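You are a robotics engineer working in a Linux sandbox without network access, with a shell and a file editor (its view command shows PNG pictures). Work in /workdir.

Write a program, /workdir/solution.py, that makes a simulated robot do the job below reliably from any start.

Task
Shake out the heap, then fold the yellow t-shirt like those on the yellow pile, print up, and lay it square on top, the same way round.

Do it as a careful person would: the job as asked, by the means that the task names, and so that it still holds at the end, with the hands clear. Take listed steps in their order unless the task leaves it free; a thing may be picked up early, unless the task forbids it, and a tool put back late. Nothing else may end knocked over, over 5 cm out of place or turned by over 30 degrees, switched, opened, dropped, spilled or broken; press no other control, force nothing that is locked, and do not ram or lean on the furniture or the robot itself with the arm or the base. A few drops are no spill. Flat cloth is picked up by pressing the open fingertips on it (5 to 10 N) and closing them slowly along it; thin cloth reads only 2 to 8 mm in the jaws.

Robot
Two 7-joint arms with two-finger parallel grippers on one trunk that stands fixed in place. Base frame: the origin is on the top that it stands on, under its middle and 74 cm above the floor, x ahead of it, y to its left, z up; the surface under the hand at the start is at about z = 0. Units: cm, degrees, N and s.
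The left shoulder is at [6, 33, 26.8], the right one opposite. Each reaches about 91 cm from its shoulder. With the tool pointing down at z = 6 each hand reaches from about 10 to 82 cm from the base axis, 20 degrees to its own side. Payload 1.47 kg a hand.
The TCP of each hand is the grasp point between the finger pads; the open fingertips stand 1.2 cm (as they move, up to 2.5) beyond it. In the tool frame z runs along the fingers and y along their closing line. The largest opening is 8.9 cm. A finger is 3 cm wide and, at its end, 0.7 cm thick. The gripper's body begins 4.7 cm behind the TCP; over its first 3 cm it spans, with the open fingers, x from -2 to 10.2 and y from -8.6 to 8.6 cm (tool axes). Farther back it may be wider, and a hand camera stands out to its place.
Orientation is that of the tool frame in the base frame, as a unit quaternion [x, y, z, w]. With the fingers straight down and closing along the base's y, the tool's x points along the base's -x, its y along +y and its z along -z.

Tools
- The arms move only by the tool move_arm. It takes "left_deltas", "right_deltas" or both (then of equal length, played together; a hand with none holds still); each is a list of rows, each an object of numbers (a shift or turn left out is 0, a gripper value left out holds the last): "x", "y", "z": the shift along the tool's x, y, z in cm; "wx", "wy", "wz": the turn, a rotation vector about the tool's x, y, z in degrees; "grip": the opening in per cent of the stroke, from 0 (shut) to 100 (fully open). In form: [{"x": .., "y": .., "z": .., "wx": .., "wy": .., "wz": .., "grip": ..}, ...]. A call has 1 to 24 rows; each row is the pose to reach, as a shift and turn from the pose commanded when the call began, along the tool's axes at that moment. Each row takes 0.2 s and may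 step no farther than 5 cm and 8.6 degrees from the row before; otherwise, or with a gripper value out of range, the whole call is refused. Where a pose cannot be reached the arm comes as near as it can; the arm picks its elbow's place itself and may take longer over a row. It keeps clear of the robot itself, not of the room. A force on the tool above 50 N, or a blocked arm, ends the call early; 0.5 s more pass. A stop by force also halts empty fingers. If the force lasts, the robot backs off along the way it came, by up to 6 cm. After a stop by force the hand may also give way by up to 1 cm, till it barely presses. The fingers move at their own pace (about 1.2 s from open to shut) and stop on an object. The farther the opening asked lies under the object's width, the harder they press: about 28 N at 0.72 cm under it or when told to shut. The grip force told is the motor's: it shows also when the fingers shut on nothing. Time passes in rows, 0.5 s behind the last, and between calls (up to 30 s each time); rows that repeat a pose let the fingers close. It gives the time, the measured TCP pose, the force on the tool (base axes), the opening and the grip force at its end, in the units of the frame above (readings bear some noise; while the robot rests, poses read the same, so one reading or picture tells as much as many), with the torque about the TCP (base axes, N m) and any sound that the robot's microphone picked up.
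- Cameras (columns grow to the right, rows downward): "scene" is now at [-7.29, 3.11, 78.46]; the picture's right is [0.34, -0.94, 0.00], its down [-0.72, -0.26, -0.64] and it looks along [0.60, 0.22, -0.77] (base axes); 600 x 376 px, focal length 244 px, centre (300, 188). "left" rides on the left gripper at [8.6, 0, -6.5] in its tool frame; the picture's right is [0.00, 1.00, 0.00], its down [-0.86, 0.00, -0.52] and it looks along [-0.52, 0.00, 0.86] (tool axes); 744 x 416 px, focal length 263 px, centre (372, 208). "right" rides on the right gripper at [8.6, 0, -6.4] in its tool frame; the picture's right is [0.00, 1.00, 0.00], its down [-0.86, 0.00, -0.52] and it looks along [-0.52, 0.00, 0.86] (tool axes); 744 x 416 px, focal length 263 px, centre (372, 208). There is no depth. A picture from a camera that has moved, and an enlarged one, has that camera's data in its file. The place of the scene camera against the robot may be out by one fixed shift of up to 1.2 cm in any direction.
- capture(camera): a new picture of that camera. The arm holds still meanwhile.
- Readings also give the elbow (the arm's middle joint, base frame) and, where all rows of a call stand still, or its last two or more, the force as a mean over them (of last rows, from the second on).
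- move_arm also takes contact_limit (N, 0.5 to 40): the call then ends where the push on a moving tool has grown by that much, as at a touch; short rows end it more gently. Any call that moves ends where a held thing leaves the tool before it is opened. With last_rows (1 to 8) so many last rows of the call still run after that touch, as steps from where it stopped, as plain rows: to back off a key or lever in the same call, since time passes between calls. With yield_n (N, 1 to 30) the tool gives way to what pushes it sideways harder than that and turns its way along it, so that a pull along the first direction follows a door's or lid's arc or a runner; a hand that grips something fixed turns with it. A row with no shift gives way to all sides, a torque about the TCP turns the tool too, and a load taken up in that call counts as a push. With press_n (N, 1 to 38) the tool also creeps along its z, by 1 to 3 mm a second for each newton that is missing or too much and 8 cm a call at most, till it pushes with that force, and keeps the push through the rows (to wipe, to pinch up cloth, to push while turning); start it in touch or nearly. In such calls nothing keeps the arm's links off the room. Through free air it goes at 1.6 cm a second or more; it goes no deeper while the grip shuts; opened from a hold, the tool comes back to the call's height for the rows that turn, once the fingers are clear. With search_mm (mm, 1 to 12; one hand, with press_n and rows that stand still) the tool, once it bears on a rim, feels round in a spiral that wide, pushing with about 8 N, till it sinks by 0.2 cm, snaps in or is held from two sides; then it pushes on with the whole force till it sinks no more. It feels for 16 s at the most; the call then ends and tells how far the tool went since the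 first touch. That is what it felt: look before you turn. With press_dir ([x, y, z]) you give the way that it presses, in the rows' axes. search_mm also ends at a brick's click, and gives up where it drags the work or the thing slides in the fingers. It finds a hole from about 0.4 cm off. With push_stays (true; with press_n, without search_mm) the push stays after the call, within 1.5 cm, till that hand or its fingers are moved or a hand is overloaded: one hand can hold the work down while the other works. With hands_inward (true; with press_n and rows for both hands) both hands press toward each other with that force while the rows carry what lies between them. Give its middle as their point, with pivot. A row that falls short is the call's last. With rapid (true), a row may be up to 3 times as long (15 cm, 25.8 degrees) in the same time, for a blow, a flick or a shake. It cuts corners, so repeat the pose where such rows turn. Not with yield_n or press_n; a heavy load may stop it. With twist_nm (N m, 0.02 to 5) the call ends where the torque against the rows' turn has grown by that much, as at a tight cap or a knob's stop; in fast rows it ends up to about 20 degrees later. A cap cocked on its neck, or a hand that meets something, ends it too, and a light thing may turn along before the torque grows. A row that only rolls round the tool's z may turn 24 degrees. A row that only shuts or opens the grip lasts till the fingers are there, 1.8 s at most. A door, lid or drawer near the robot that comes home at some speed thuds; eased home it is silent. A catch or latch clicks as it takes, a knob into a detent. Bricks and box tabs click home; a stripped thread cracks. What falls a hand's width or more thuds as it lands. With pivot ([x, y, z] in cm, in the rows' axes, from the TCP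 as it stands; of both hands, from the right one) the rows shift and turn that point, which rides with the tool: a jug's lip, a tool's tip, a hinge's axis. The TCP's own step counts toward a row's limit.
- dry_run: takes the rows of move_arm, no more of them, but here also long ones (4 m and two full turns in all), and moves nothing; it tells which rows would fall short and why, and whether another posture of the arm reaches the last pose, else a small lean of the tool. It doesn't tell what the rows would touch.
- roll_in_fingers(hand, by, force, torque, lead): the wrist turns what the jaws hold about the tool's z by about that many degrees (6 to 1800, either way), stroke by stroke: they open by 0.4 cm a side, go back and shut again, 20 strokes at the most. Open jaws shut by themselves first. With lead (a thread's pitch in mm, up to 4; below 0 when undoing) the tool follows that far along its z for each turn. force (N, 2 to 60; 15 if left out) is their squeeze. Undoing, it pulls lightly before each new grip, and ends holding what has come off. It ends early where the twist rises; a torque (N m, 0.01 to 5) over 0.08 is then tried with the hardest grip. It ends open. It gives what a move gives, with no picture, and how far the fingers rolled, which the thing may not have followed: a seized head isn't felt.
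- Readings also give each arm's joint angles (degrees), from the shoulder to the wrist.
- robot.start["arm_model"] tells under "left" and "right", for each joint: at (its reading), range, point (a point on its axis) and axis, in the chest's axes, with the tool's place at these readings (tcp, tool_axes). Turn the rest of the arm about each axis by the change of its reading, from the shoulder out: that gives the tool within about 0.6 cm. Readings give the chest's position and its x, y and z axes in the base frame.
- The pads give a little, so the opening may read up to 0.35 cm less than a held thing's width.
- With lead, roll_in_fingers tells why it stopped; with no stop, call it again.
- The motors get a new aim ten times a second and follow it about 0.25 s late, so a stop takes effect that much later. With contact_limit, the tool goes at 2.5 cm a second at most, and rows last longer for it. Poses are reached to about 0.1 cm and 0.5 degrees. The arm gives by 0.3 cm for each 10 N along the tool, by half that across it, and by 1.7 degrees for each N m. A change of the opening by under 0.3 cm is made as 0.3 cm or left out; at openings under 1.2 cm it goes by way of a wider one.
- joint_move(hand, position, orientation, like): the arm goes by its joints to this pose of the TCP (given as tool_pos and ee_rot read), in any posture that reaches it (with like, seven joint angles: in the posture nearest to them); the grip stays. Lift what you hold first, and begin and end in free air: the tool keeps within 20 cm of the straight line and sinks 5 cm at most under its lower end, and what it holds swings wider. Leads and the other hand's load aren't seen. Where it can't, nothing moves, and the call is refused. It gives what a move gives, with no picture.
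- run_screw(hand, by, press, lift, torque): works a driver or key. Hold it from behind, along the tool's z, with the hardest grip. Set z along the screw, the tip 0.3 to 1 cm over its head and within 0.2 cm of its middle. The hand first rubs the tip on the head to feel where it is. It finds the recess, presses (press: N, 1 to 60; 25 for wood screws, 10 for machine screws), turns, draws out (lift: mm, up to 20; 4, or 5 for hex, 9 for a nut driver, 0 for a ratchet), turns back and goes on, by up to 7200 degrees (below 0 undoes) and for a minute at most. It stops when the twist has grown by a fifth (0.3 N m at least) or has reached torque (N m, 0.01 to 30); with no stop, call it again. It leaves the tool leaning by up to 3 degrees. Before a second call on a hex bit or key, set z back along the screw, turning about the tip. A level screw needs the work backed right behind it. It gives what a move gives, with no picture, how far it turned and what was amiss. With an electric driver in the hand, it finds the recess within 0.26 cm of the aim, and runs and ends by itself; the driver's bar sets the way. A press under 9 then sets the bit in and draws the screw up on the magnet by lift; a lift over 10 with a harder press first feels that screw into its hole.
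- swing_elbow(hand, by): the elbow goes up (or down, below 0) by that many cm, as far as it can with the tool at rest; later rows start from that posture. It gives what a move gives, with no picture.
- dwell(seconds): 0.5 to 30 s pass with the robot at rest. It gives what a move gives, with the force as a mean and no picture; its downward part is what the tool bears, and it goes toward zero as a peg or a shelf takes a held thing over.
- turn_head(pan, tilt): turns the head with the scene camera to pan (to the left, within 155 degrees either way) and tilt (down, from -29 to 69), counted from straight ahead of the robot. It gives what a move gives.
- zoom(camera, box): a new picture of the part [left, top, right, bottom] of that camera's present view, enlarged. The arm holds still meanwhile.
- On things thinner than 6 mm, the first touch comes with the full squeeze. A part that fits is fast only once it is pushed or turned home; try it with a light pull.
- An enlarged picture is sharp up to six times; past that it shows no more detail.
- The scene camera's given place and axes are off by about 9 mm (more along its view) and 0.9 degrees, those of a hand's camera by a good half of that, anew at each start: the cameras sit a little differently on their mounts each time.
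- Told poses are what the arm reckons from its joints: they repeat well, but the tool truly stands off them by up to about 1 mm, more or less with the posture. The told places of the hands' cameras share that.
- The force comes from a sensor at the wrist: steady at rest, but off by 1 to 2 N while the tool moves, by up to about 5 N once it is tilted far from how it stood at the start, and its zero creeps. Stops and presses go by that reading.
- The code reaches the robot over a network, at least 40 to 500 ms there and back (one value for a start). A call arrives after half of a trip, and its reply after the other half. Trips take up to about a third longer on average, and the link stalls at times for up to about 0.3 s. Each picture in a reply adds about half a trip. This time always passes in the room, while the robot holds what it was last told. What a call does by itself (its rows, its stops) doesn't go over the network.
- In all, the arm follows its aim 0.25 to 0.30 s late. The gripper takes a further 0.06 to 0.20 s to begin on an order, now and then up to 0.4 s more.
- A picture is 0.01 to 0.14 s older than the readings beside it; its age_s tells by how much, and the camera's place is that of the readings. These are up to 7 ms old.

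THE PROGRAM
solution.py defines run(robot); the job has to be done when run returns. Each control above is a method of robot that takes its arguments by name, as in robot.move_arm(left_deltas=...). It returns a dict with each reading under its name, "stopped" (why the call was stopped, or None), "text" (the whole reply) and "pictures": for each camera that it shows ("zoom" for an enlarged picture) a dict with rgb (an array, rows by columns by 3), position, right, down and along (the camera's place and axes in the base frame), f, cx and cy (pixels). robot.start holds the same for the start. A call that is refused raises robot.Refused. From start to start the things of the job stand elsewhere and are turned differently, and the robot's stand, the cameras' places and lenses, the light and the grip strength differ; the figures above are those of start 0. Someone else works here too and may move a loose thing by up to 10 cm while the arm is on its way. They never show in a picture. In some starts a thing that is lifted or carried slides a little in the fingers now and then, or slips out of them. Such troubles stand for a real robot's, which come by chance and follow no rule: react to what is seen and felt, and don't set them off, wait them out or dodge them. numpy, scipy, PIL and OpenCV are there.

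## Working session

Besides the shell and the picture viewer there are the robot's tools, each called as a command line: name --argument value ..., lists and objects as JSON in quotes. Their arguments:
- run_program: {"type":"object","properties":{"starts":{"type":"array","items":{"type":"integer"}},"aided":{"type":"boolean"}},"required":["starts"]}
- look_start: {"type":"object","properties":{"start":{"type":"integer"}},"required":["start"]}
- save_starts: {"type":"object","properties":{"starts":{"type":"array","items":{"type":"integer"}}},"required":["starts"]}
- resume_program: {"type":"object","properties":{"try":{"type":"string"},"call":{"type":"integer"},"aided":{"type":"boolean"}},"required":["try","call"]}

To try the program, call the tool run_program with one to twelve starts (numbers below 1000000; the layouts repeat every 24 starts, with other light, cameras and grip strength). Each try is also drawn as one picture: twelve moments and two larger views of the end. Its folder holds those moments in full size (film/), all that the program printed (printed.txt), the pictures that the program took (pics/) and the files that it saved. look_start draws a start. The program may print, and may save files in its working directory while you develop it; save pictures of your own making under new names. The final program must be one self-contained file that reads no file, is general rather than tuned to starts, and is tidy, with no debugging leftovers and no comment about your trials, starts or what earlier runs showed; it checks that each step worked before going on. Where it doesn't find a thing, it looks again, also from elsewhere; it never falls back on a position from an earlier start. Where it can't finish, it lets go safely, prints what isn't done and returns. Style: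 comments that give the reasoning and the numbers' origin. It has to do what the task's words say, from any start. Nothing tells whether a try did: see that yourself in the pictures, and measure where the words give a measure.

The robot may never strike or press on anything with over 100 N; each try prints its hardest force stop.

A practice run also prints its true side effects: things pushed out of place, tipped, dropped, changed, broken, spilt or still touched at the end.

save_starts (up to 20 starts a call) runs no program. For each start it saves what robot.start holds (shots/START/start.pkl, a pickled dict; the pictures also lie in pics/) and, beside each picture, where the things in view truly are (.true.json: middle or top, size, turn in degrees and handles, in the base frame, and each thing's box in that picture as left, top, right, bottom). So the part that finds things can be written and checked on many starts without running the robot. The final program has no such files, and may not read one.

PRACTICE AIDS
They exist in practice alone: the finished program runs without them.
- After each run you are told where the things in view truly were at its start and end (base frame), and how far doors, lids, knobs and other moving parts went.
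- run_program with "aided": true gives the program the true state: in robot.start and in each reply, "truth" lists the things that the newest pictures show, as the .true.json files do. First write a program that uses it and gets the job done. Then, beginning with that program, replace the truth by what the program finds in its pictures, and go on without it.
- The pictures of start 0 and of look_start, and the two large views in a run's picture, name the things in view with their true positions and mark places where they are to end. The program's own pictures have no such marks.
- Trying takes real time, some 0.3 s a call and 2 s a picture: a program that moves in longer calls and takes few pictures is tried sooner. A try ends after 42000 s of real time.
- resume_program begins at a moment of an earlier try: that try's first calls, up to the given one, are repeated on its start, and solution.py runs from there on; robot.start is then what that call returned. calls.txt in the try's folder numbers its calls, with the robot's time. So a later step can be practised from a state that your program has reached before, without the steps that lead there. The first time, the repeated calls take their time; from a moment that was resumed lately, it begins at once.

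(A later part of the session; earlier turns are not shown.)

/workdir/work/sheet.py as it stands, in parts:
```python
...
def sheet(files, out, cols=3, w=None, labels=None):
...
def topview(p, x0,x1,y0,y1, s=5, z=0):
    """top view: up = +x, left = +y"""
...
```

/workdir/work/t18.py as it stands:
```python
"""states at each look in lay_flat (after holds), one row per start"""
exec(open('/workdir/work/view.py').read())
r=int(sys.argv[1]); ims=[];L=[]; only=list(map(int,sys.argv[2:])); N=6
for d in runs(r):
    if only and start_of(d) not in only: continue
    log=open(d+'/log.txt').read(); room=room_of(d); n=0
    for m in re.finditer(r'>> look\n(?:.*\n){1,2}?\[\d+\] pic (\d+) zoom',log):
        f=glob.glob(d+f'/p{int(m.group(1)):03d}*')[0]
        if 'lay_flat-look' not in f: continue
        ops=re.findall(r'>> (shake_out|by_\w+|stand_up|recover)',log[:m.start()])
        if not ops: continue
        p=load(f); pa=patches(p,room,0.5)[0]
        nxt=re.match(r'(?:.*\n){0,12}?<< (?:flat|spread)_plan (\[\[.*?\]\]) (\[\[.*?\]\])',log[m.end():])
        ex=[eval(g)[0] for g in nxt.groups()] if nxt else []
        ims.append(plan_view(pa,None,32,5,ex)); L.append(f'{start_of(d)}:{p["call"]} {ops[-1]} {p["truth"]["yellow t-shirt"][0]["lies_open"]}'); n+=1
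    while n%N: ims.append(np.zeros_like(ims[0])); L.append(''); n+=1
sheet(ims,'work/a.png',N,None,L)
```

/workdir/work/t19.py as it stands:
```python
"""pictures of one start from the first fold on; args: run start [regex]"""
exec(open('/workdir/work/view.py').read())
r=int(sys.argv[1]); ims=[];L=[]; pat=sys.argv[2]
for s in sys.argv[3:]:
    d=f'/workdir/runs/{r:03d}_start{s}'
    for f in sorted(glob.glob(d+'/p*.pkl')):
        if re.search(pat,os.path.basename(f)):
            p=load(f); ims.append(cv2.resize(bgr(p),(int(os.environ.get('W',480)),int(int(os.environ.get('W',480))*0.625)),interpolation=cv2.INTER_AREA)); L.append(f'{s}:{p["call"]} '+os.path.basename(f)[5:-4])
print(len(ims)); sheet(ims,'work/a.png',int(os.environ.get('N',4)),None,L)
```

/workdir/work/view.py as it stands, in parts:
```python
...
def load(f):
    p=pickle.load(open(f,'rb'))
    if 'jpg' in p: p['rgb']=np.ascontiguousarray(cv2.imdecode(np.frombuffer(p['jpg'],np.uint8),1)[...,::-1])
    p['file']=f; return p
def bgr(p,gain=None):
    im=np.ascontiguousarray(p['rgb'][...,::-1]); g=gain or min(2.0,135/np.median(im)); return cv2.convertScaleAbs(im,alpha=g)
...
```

View /workdir/work/a.png

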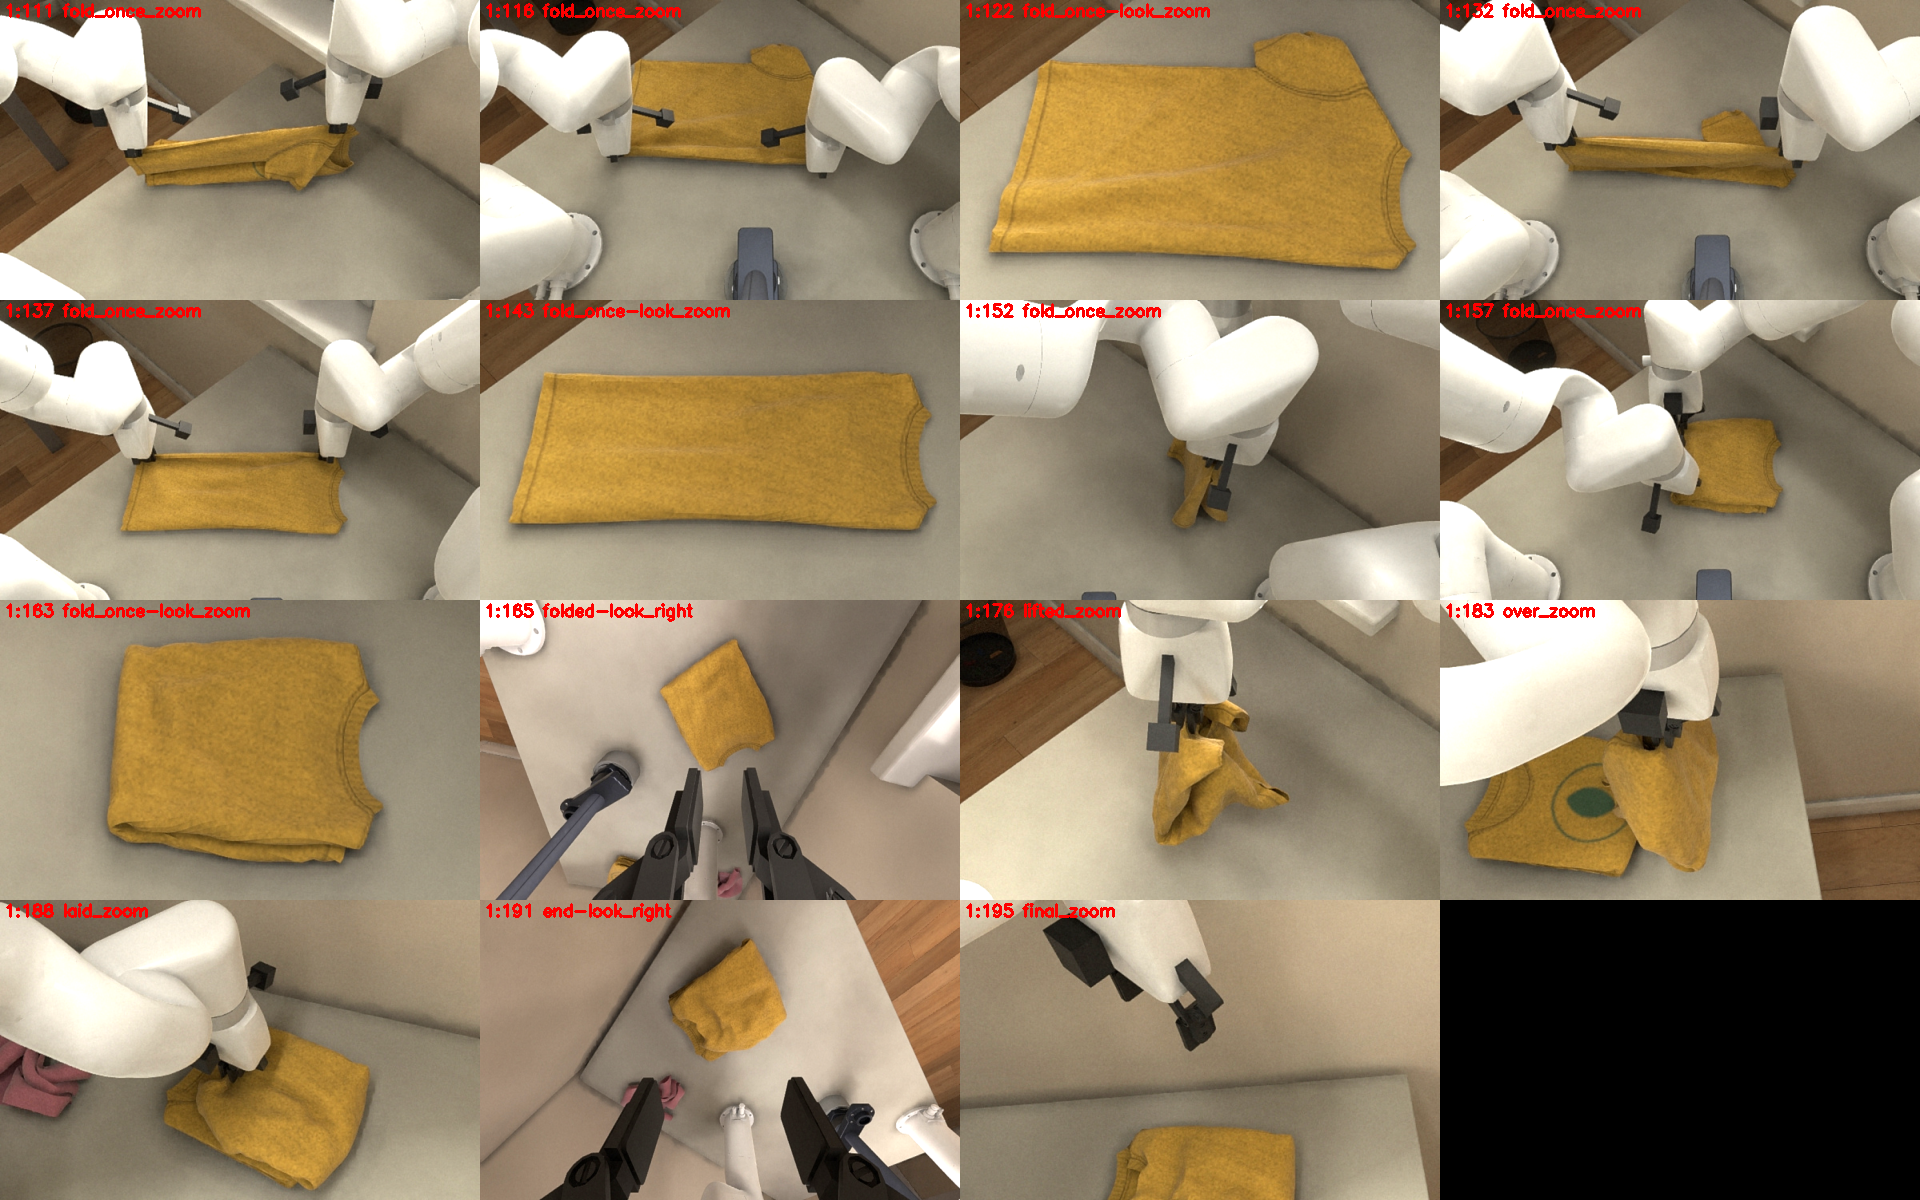

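```bash
cd /workdir; python3 work/t19.py 14 '(stack|lifted|over|laid|end|final).*_(zoom|right)|(folded|end2?)-look_right|fold_once-look_zoom' 0 5
```

```text
28
```

View /workdir/work/a.png

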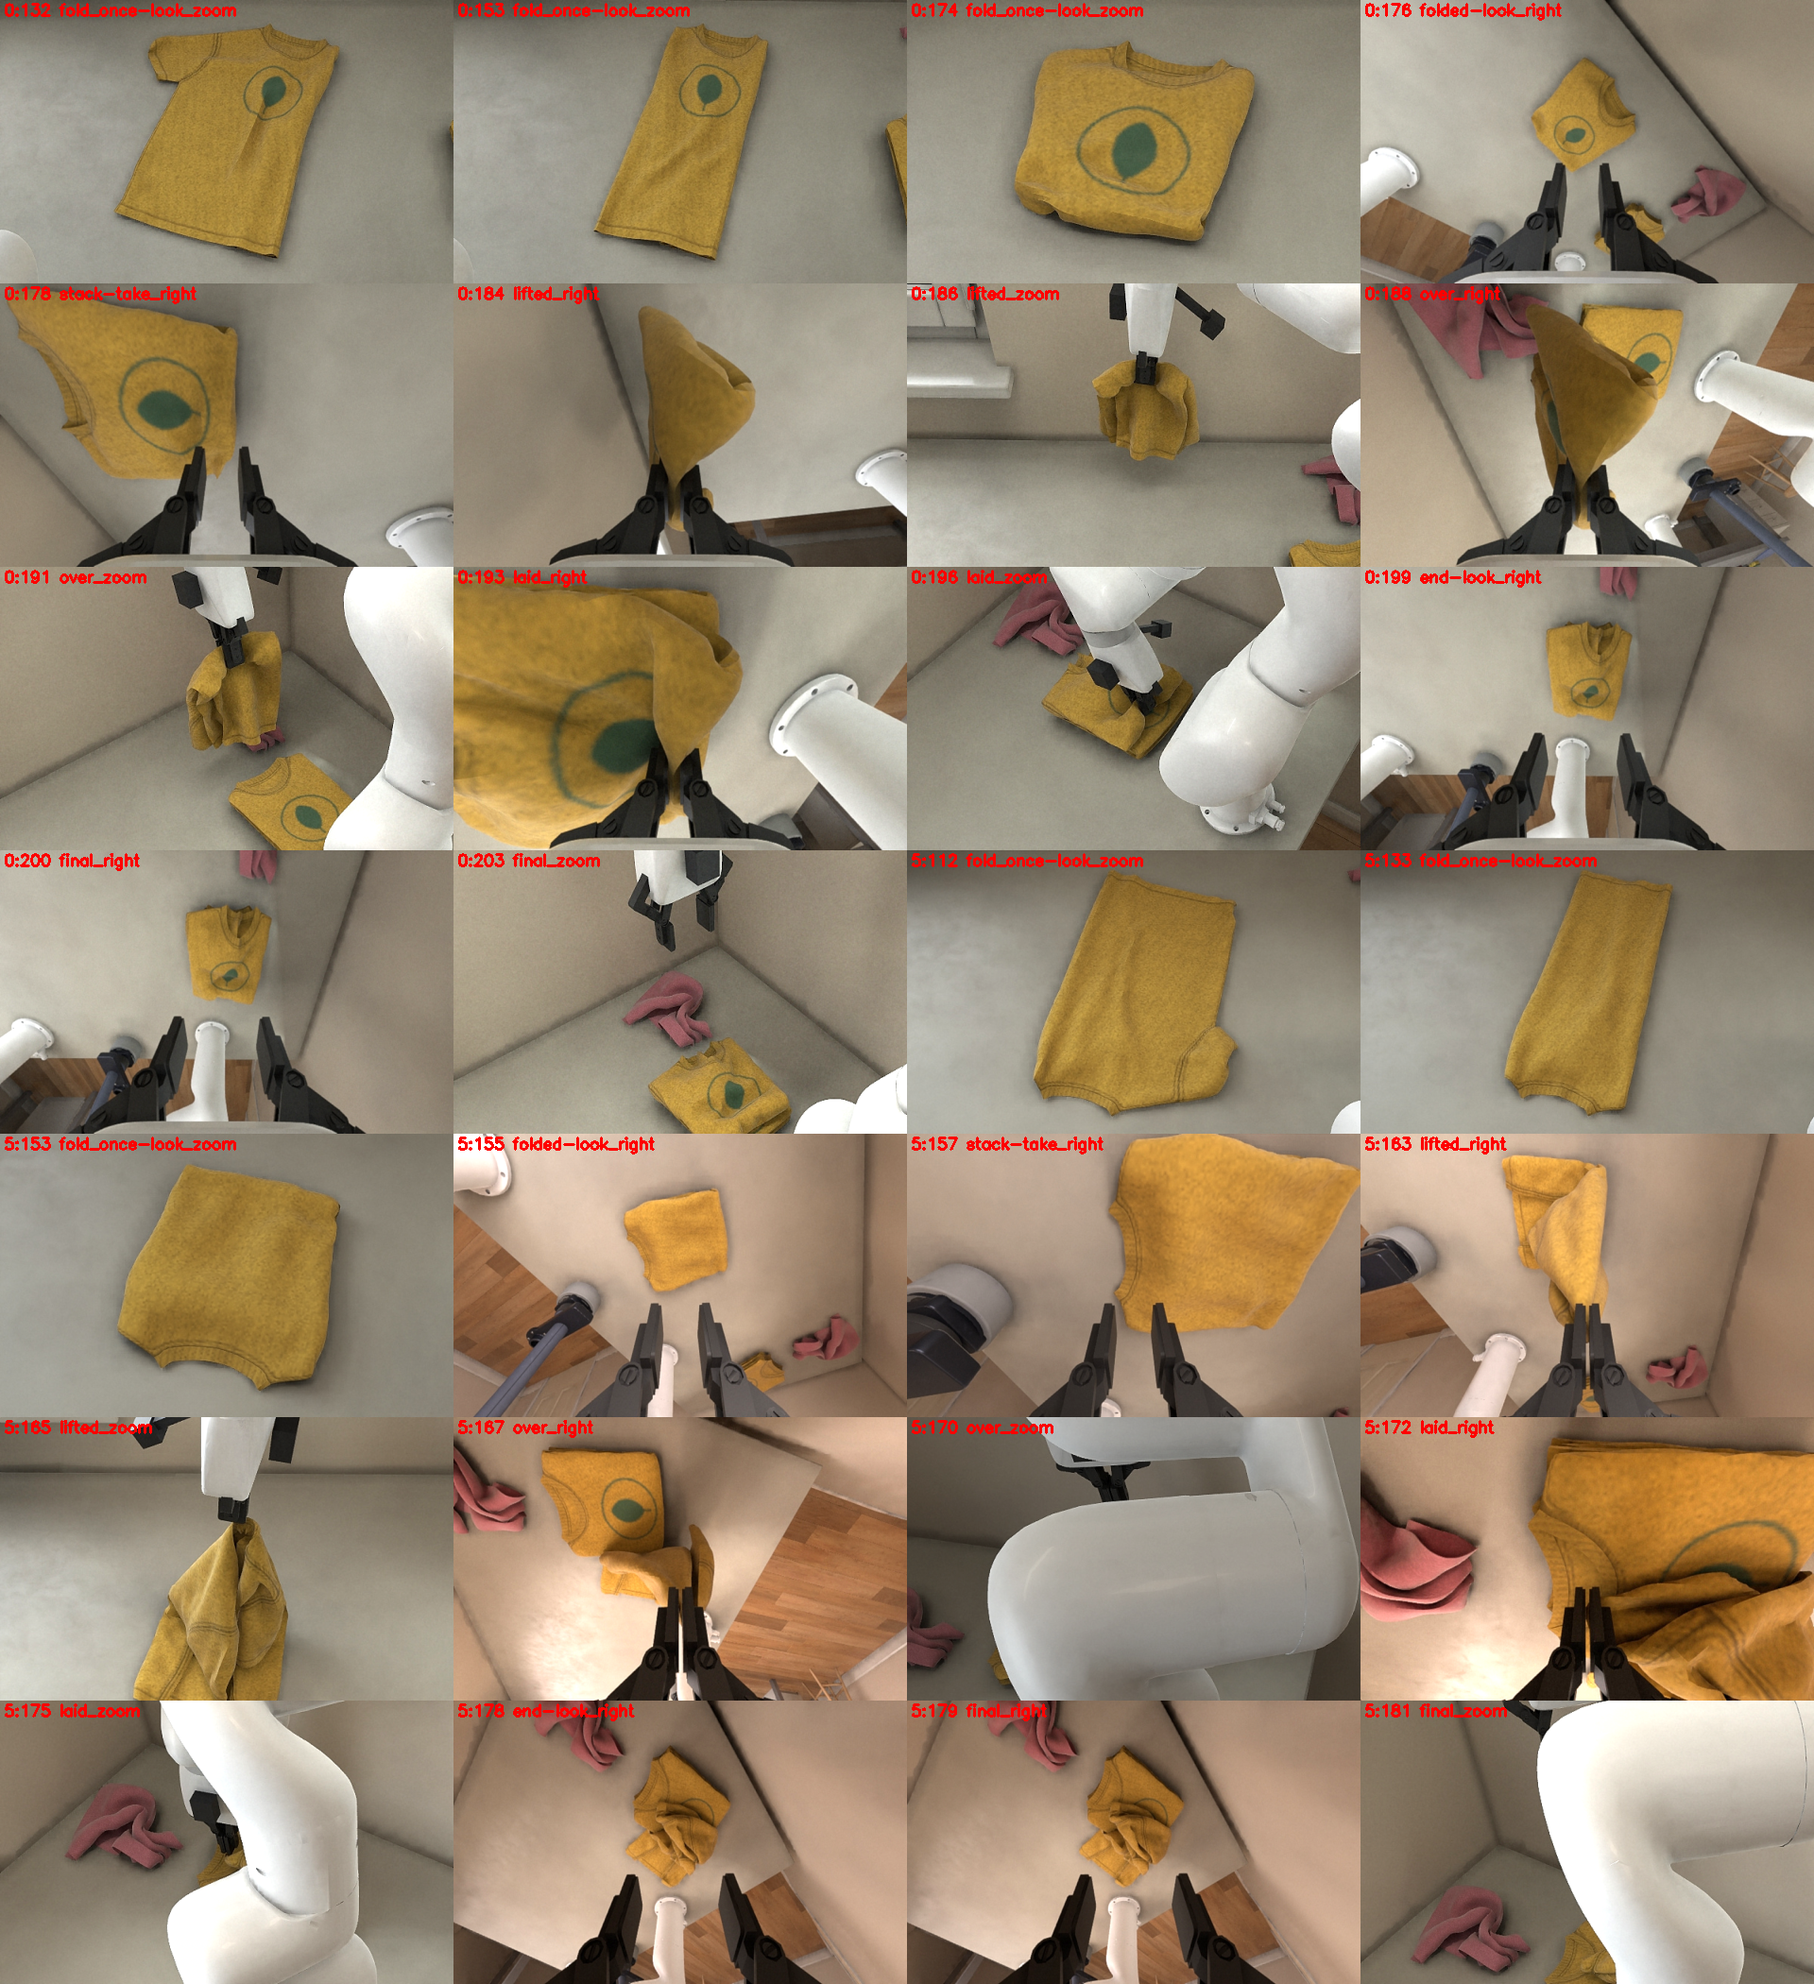

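```bash
cd /workdir; python3 work/t19.py 14 '(fold|stack|lifted|over|laid|end|final).*_zoom|(folded|end2?)-look_right|lifted_right|fail_' 8 17; cp work/a.png work/b.png; ls runs/014_start0/film; cat runs/014_start0/printed.txt; tail -5 runs/014_start0/log.txt | cut -c1-1500
```

```text
15
00_0s.png
01_25s.png
02_54s.png
03_81s.png
04_112s.png
05_143s.png
06_186s.png
07_224s.png
08_270s.png
09_282s.png
10_305s.png
11_320s.png
flat at call 111
folded at call 174
packet 20.3 22.8 0.88
done
[201 t=319.2 r=7301] turn {'pan': -40.0, 'tilt': 58} 
[202] pic 86 scene TRUE [[40.2, -34.6, 4.4], [41.1, -39.5, 4.7], [36.8, -38.1, 6.2], [41.0, -38.7, 5.0]] [44.1, -41.5, 4.8] 0.27 8.7
[203] pic 87 zoom TRUE [[40.2, -34.6, 4.4], [41.1, -39.5, 4.7], [36.8, -38.1, 6.2], [41.0, -38.7, 5.0]] [44.1, -41.5, 4.8] 0.27 8.7
END {'name': 'yellow t-shirt', 'centre': [33.5, -38.0, 5.8], 'corners': [[24.7, -28.5, 4.9], [24.1, -45.5, 6.1], [43.4, -48.2, 5.0], [44.2, -28.8, 4.6]], 'top_z': 8.7, 'own_corners': [[40.2, -34.6, 4.4], [41.1, -39.5, 4.7], [36.8, -38.1, 6.2], [41.0, -38.7, 5.0]], 'lies_open': 0.27, 'neck': [44.1, -41.5, 4.8]} [{'name': 'folded yellow t-shirt', 'centre': [34.1, -38.3, 3.1], 'size': [18.9, 22.9, 2.1], 'yaw': -89.0, 'tilt': 0, 'foot_top_z': [2.1, 4.2]}, {'name': 'folded yellow t-shirt', 'centre': [34.9, -38.7, 1.0], 'size': [18.9, 22.9, 2.1], 'yaw': -91.0, 'tilt': 0, 'foot_top_z': [-0.2, 2.2]}]
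NEEDS 1.0 [1.0, 1.2, 1.4, 1.7, 3.1, 3.1]
```

View /workdir/work/b.png

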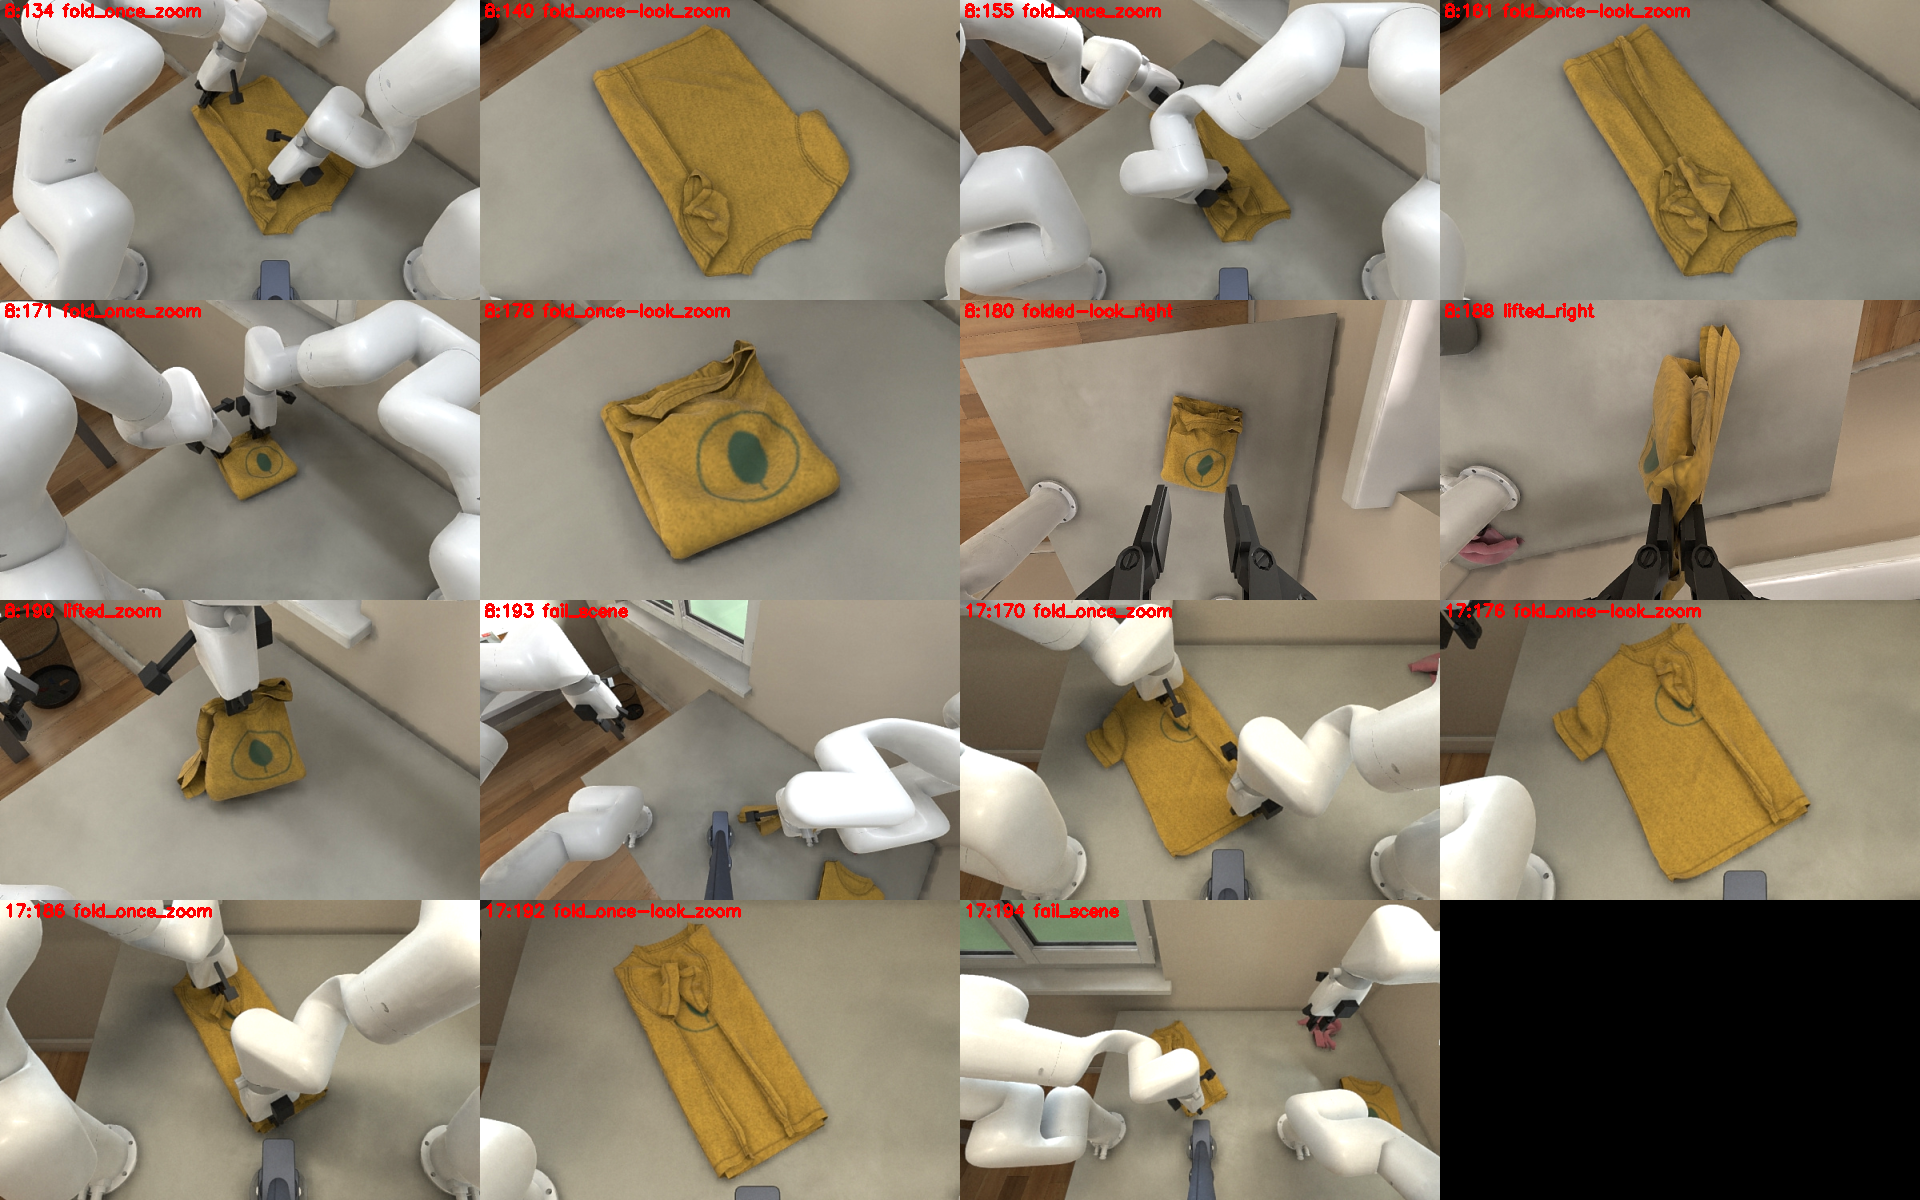

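View /workdir/runs/014_start0/film.png

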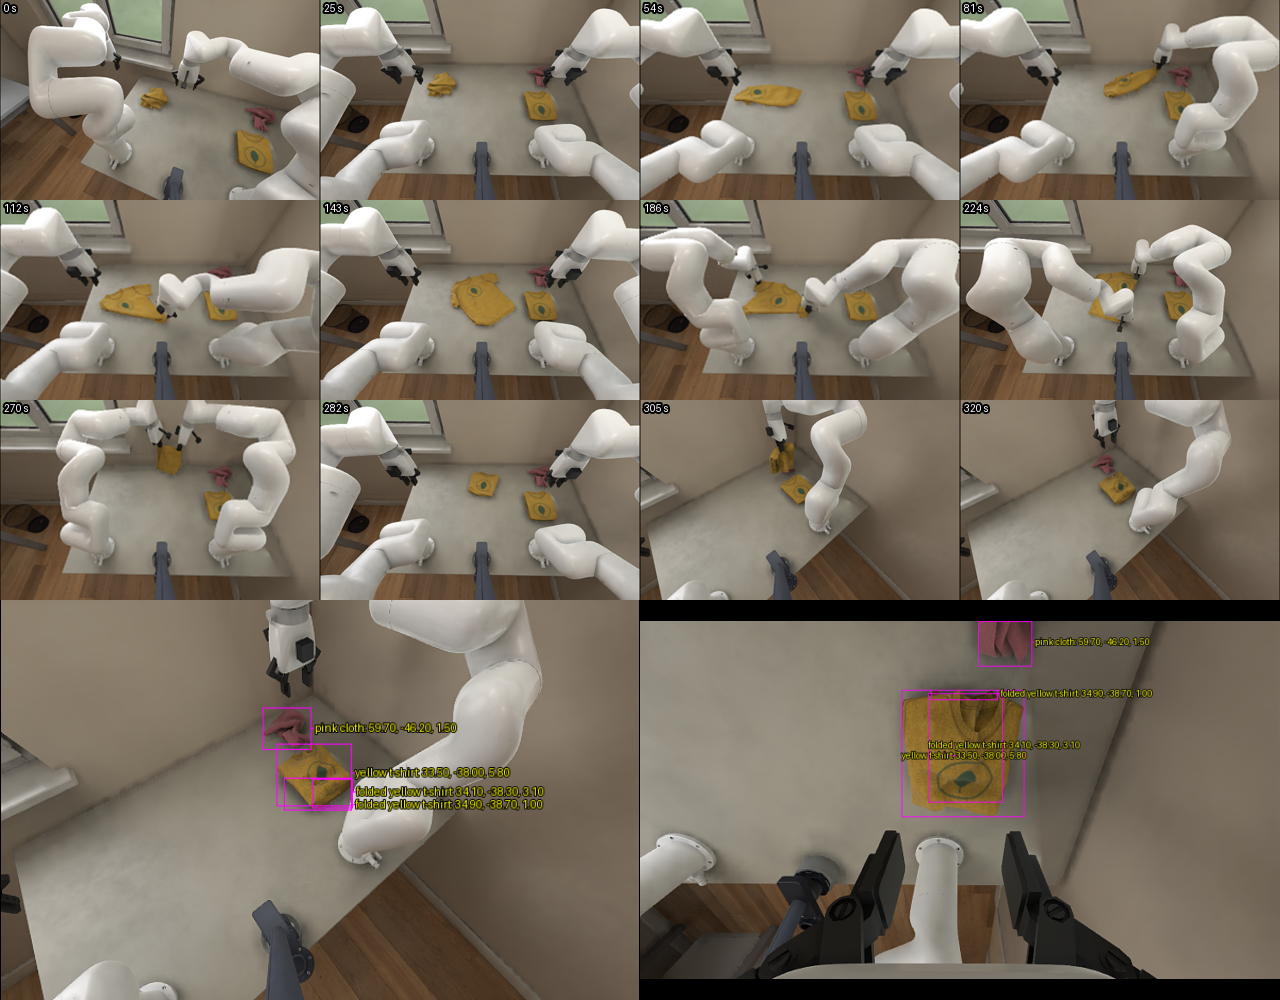

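```bash
cd /workdir; which gcc g++ cc clang tcc rustc go; python3 -c "import numba" ; python3 -c "import mujoco"; python3 --version; grep -h PACKET runs/014_start*/log.txt | cut -c1-420; awk '/>> fold_once/{c++} c>=3' runs/014_start0/log.txt | grep -v ' pic ' | cut -c1-230 | head -60
```

```text
Python 3.13.15
PACKET [51.9, -0.7] -10.3 20.3 22.8 0.9 {'name': 'yellow t-shirt', 'centre': [51.5, -1.0, 1.5], 'corners': [[45.3, 9.9, 1.8], [40.3, -6.5, 1.6], [59.8, -13.0, 1.6], [63.2, 7.7, 0.4]], 'top_z': 3.6, 'own_corners': [[59.6, 3.9, 0.2], [59.5, -7.2, 0.9], [55.2, -2.5, 0.9], [58.5, -2.7, 2.0]], 'lies_open': 0.29, 'neck': [62.5, -5.1, 0.2]}
PACKET [31.3, -1.8] 265.3 20.7 22.8 0.9 {'name': 'yellow t-shirt', 'centre': [30.7, -1.2, 1.2], 'corners': [[40.2, 7.9, 0.9], [22.4, 8.9, 2.1], [20.5, -11.2, 2.1], [39.4, -12.3, 2.8]], 'top_z': 3.2, 'own_corners': [[22.7, -10.7, 0.8], [35.6, -10.1, 0.6], [28.6, -6.0, 1.3], [34.8, -4.7, 1.0]], 'lies_open': 0.3, 'neck': [29.9, -12.1, 0.2]}
PACKET [32.1, -1.6] 167.0 21.2 22.6 0.9 {'name': 'yellow t-shirt', 'centre': [33.1, -1.7, 1.3], 'corners': [[25.6, 10.7, 1.0], [20.4, -8.5, 1.6], [40.1, -12.9, 1.3], [44.9, 4.2, 1.5]], 'top_z': 3.2, 'own_corners': [[27.1, 6.7, 0.8], [24.8, -4.3, 1.3], [26.5, -5.2, 1.5], [26.9, 0.1, 1.6]], 'lies_open': 0.3, 'neck': [22.3, 0.8, 0.5]}
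PACKET [43.9, 10.4] 388.3 17.2 20.3 0.9 {'name': 'yellow t-shirt', 'centre': [44.6, 10.6, 1.5], 'corners': [[49.3, 22.4, 0.4], [32.8, 14.0, 1.3], [40.7, -1.2, 1.6], [56.9, 8.3, 1.3]], 'top_z': 5.2, 'own_corners': [[51.1, 18.0, 1.1], [52.4, 14.1, 1.4], [47.5, 7.9, 0.9], [44.6, 13.8, 1.4]], 'lies_open': 0.24, 'neck': [50.1, 11.6, 2.8]}
>> fold_once
   need 1.0
>> take
   need 1.4
[154 t=260.5 r=5946] move {'rapid': True} L 9 [44.1, 7.6, 11.8, -119.8, -4.8, -8.4] w 2.6 F [-0.6, -0.1, 0.4] el 0 c 7.9 j [18, 7, 12, 129, 12, 45, -98] R 9 [40.9, -5.1, 12.0, -104.4, 2.1, 9.8] w 2.6 F [-0.3, 0.0, 0.3] el 0 c 7.7 
   realign [44.3, 7.7] [0.2, 0.0] 1.0
   realign [41.0, -5.1] [-0.2, 0.8] 1.0
[157 t=262.8 r=5963] move  L 4 [44.3, 8.0, 3.6, -119.4, -5.1, -8.8] w 4.0 F [-0.6, 0.8, 0.4] el 1 c 7.7 j [17, 18, 13, 131, 12, 32, -100] R 4 [41.1, -4.8, 3.6, -104.4, 2.3, 9.8] w 4.0 F [-0.2, 0.0, 0.4] el 4 c 5.4 j [5, 16, 31, 14
[158 t=264.2 r=5996] move {'press_n': 7} L 3 [44.3, 8.0, 2.9, -119.2, -4.9, -9.0] w 4.0 F [0.4, 1.2, 2.8] el 2 c 7.9 j [17, 18, 13, 132, 12, 31, -100] R 3 [41.1, -4.6, 3.0, -104.4, 2.5, 9.7] w 4.0 F [-1.6, -0.9, 4.2] el 4 c 5.0 j 
[159 t=265.6 r=6035] move {'press_n': 7} L 3 [44.3, 8.0, 2.9, -119.3, -4.7, -9.2] w 4.1 F [-0.3, 1.8, 6.7] el 2 c 7.7 j [17, 19, 13, 132, 12, 31, -100] R 3 [41.1, -4.6, 3.0, -104.3, 2.4, 9.8] w 4.0 F [-2.1, -1.6, 6.7] el 4 c 5.0 j
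[160 t=267.7 r=6107] move {'press_n': 7} L 6 [46.2, 7.4, 3.0, -119.6, -5.0, -8.9] w 0.4 F [-1.5, 0.1, 6.3] el 2 c 7.9 j [17, 21, 12, 127, 11, 33, -100] R 6 [43.1, -5.2, 3.1, -104.4, 2.6, 9.9] w 0.7 F [-0.7, 0.3, 5.8] el 4 c 5.4 j 
[161 t=270.2 r=6193] move  L 8 [68.6, 2.2, 23.2, -119.2, 8.5, -15.4] w 0.3 F [-0.1, -0.4, 0.1] el 1 c 0.9 j [16, 36, 10, 71, 5, 59, -98] R 8 [65.1, -11.2, 23.2, -104.5, 2.2, 9.4] w 0.7 F [-0.4, 0.2, -0.1] el 3 c 3.4 j [0, 30, 24, 
[166 t=274.9 r=6344] move  L 11 [45.3, 8.0, 4.4, -119.4, -4.6, -8.5] w 0.3 F [0.1, -0.2, 0.2] el 1 c 7.5 j [17, 18, 12, 130, 11, 34, -100] R 11 [42.0, -5.2, 4.4, -104.4, 2.6, 9.7] w 0.7 F [0.2, 0.1, 1.2] el 3 c 5.9 j [5, 15, 30, 1
[171 t=278.7 r=6455] move  L 7 [45.4, 7.9, 13.4, -119.4, -4.7, -8.6] w 2.6 F [-0.5, -0.6, 0.3] el 0 c 7.8 j [16, 7, 13, 126, 11, 48, -98] R 7 [42.0, -5.2, 13.4, -104.5, 2.6, 9.7] w 2.7 F [-0.2, 0.0, 0.1] el 0 c 7.5 j [2, 0, 34, 13
   need 1.7
[172 t=281.4 r=6464] move {'rapid': True} L 8 [29.0, 33.0, 32.1, 0.0, 0.0, 0.0] w 2.6 F [0.0, -0.1, 0.8] el 4 c 7.5 j [-11, -50, 7, 141, 5, 89, -6] R 8 [29.1, -33.0, 32.0, 0.0, 0.1, 0.0] w 2.7 F [-0.2, 0.0, 0.5] el 4 c 7.6 j [10, 
>> look
>> look_down
[175 t=284.7 r=6478] move {'rapid': True} R 5 [57.3, 2.7, 32.3, 40.0, 4.1, 2.8] w 2.7 F [-0.1, 0.3, 0.4] el 1 c 3.4 j [28, 28, 10, 65, -5, 82, -3] 
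PACKET [51.9, -0.7] -10.3 20.3 22.8 0.9 {'name': 'yellow t-shirt', 'centre': [51.5, -1.0, 1.5], 'corners': [[45.3, 9.9, 1.8], [40.3, -6.5, 1.6], [59.8, -13.0, 1.6], [63.2, 7.7, 0.4]], 'top_z': 3.6, 'own_corners': [[59.6, 3.9, 0.2]
>> stack
>> take
[177 t=288.3 r=6489] move {'rapid': True} R 8 [42.9, 0.9, 11.8, -100.0, -0.2, -0.1] w 2.7 F [-0.5, -0.1, 0.5] el 0 c 7.7 j [45, 14, -3, 119, 1, 48, 142] 
   realign [43.0, 0.9] [1.0, 0.0] 1.0
[179 t=290.3 r=6503] move  R 4 [44.0, 0.9, 4.3, -100.6, -0.2, 0.0] w 5.8 F [-0.5, 0.1, 0.5] el 0 c 7.6 j [44, 24, -3, 119, 2, 37, 141] 
[180 t=291.7 r=6536] move {'press_n': 7} R 3 [44.0, 0.9, 3.4, -100.6, -0.2, 0.0] w 5.8 F [-0.5, -0.2, 0.7] el 0 c 7.9 j [44, 25, -2, 119, 2, 36, 141] 
[181 t=293.0 r=6574] move {'press_n': 7} R 3 [44.1, 1.0, 2.8, -100.6, 0.2, -0.0] w 5.8 F [-0.8, -0.9, 4.4] el 0 c 7.8 j [44, 25, -3, 120, 2, 35, 141] 
[182 t=295.1 r=6655] move {'press_n': 7} R 6 [47.0, 0.6, 3.1, -100.6, 0.2, 0.1] w 0.8 F [-1.2, -0.8, 10.4] el 0 c 7.7 j [42, 28, -3, 115, 2, 37, 138] 
[183 t=298.5 r=6777] move  R 9 [60.5, -2.3, 27.6, -100.4, 0.1, 0.1] w 0.8 F [-0.4, -0.1, -0.4] el 0 c 3.4 j [33, 32, -6, 65, 3, 83, 128] 
[187 t=302.5 r=6899] move  R 10 [48.6, -37.6, 28.4, -90.1, -11.8, 2.1] w 0.8 F [-0.5, 0.1, -0.5] el 0 c 7.6 j [12, 1, -18, 105, 1, 86, 83] 
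[189 t=304.5 r=6959] turn {'pan': -40.0, 'tilt': 58} 
[192 t=308.7 r=7092] move  R 13 [27.5, -37.6, 7.8, -90.1, -11.6, 2.8] w 0.8 F [0.9, 0.1, 1.7] el 4 c 3.8 j [6, -26, -20, 167, -11, 51, 86] 
[194 t=310.6 r=7176] turn {'pan': -60.0, 'tilt': 58} 
[197 t=314.3 r=7284] move  R 7 [27.5, -37.6, 16.9, -90.2, -11.9, 2.9] w 5.8 F [-0.4, -0.1, 0.3] el 5 c 6.8 j [6, -39, -17, 158, -9, 73, 88] 
>> look_down
[198 t=316.9 r=7293] move {'rapid': True} R 5 [40.1, -37.5, 36.6, 0.3, 0.1, -0.1] w 5.8 F [-0.5, -0.3, 0.4] el 9 c 7.7 j [33, -30, -29, 118, -14, 89, 7] 
[201 t=319.2 r=7301] turn {'pan': -40.0, 'tilt': 58} 
END {'name': 'yellow t-shirt', 'centre': [33.5, -38.0, 5.8], 'corners': [[24.7, -28.5, 4.9], [24.1, -45.5, 6.1], [43.4, -48.2, 5.0], [44.2, -28.8, 4.6]], 'top_z': 8.7, 'own_corners': [[40.2, -34.6, 4.4], [41.1, -39.5, 4.7], [36.8,
NEEDS 1.0 [1.0, 1.2, 1.4, 1.7, 3.1, 3.1]which: no gcc in (/usr/local/sbin:/usr/local/bin:/usr/sbin:/usr/bin:/sbin:/bin)
which: no g++ in (/usr/local/sbin:/usr/local/bin:/usr/sbin:/usr/bin:/sbin:/bin)
which: no cc in (/usr/local/sbin:/usr/local/bin:/usr/sbin:/usr/bin:/sbin:/bin)
which: no clang in (/usr/local/sbin:/usr/local/bin:/usr/sbin:/usr/bin:/sbin:/bin)
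which: no tcc in (/usr/local/sbin:/usr/local/bin:/usr/sbin:/usr/bin:/sbin:/bin)
which: no rustc in (/usr/local/sbin:/usr/local/bin:/usr/sbin:/usr/bin:/sbin:/bin)
which: no go in (/usr/local/sbin:/usr/local/bin:/usr/sbin:/usr/bin:/sbin:/bin)
Traceback (most recent call last):
  File "<string>", line 1, in <module>
    import numba
ModuleNotFoundError: No module named 'numba'
```

```bash
cd /workdir; cat > work/t20.py <<'E'
exec(open('/workdir/work/view.py').read())
d='/workdir/runs/014_start0'
ims=[];L=[]
for f in sorted(glob.glob(d+'/p*.pkl')):
    p=load(f)
    if p['call'] in (174,186,191,203): ims.append(cv2.resize(bgr(p),(640,400),interpolation=cv2.INTER_CUBIC)); L.append(str(p['call']))
    if p['call'] in (176,199):
        z=1.5 if p['call']==176 else 6
        c=p['truth']['yellow t-shirt'][0]['centre']
        im,_=topview(p,c[0]-16,c[0]+16,c[1]-25.6,c[1]+25.6,12.5,z); ims.append(cv2.resize(im,(640,400))); L.append(str(p['call']))
sheet(ims,'work/a.png',3,None,L)
E
python3 work/t20.py
```

```text
(no output)
```

View /workdir/work/a.png

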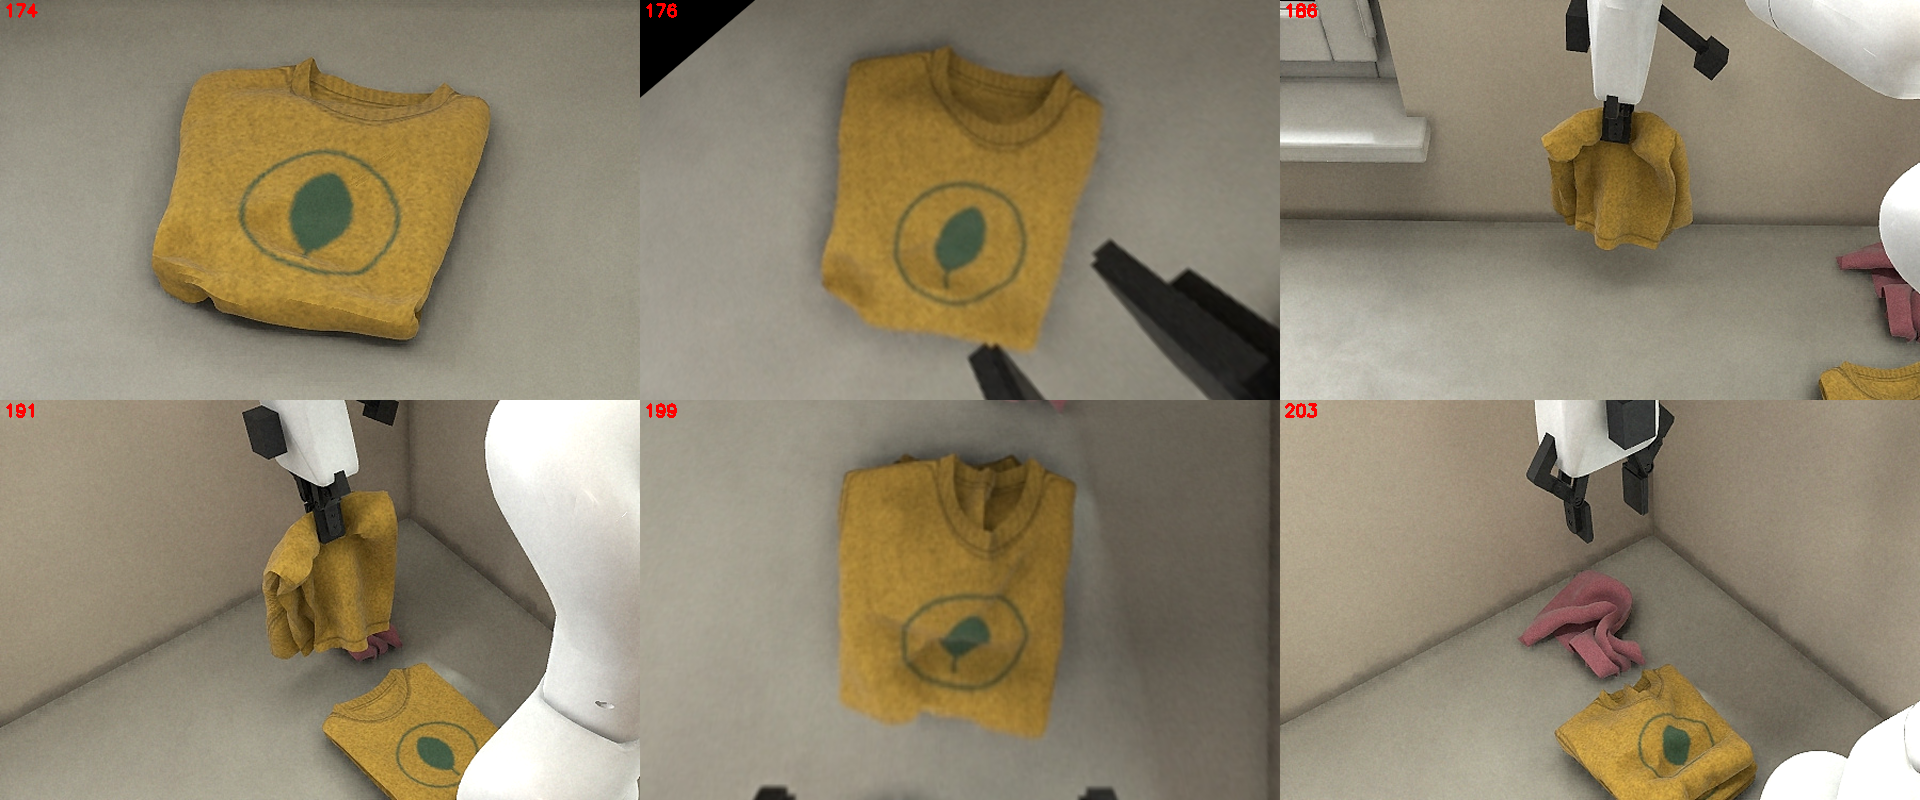

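```bash
cd /workdir; python3 work/t18.py 14 0 1 3 5 8 15
```

```text
(no output)
```

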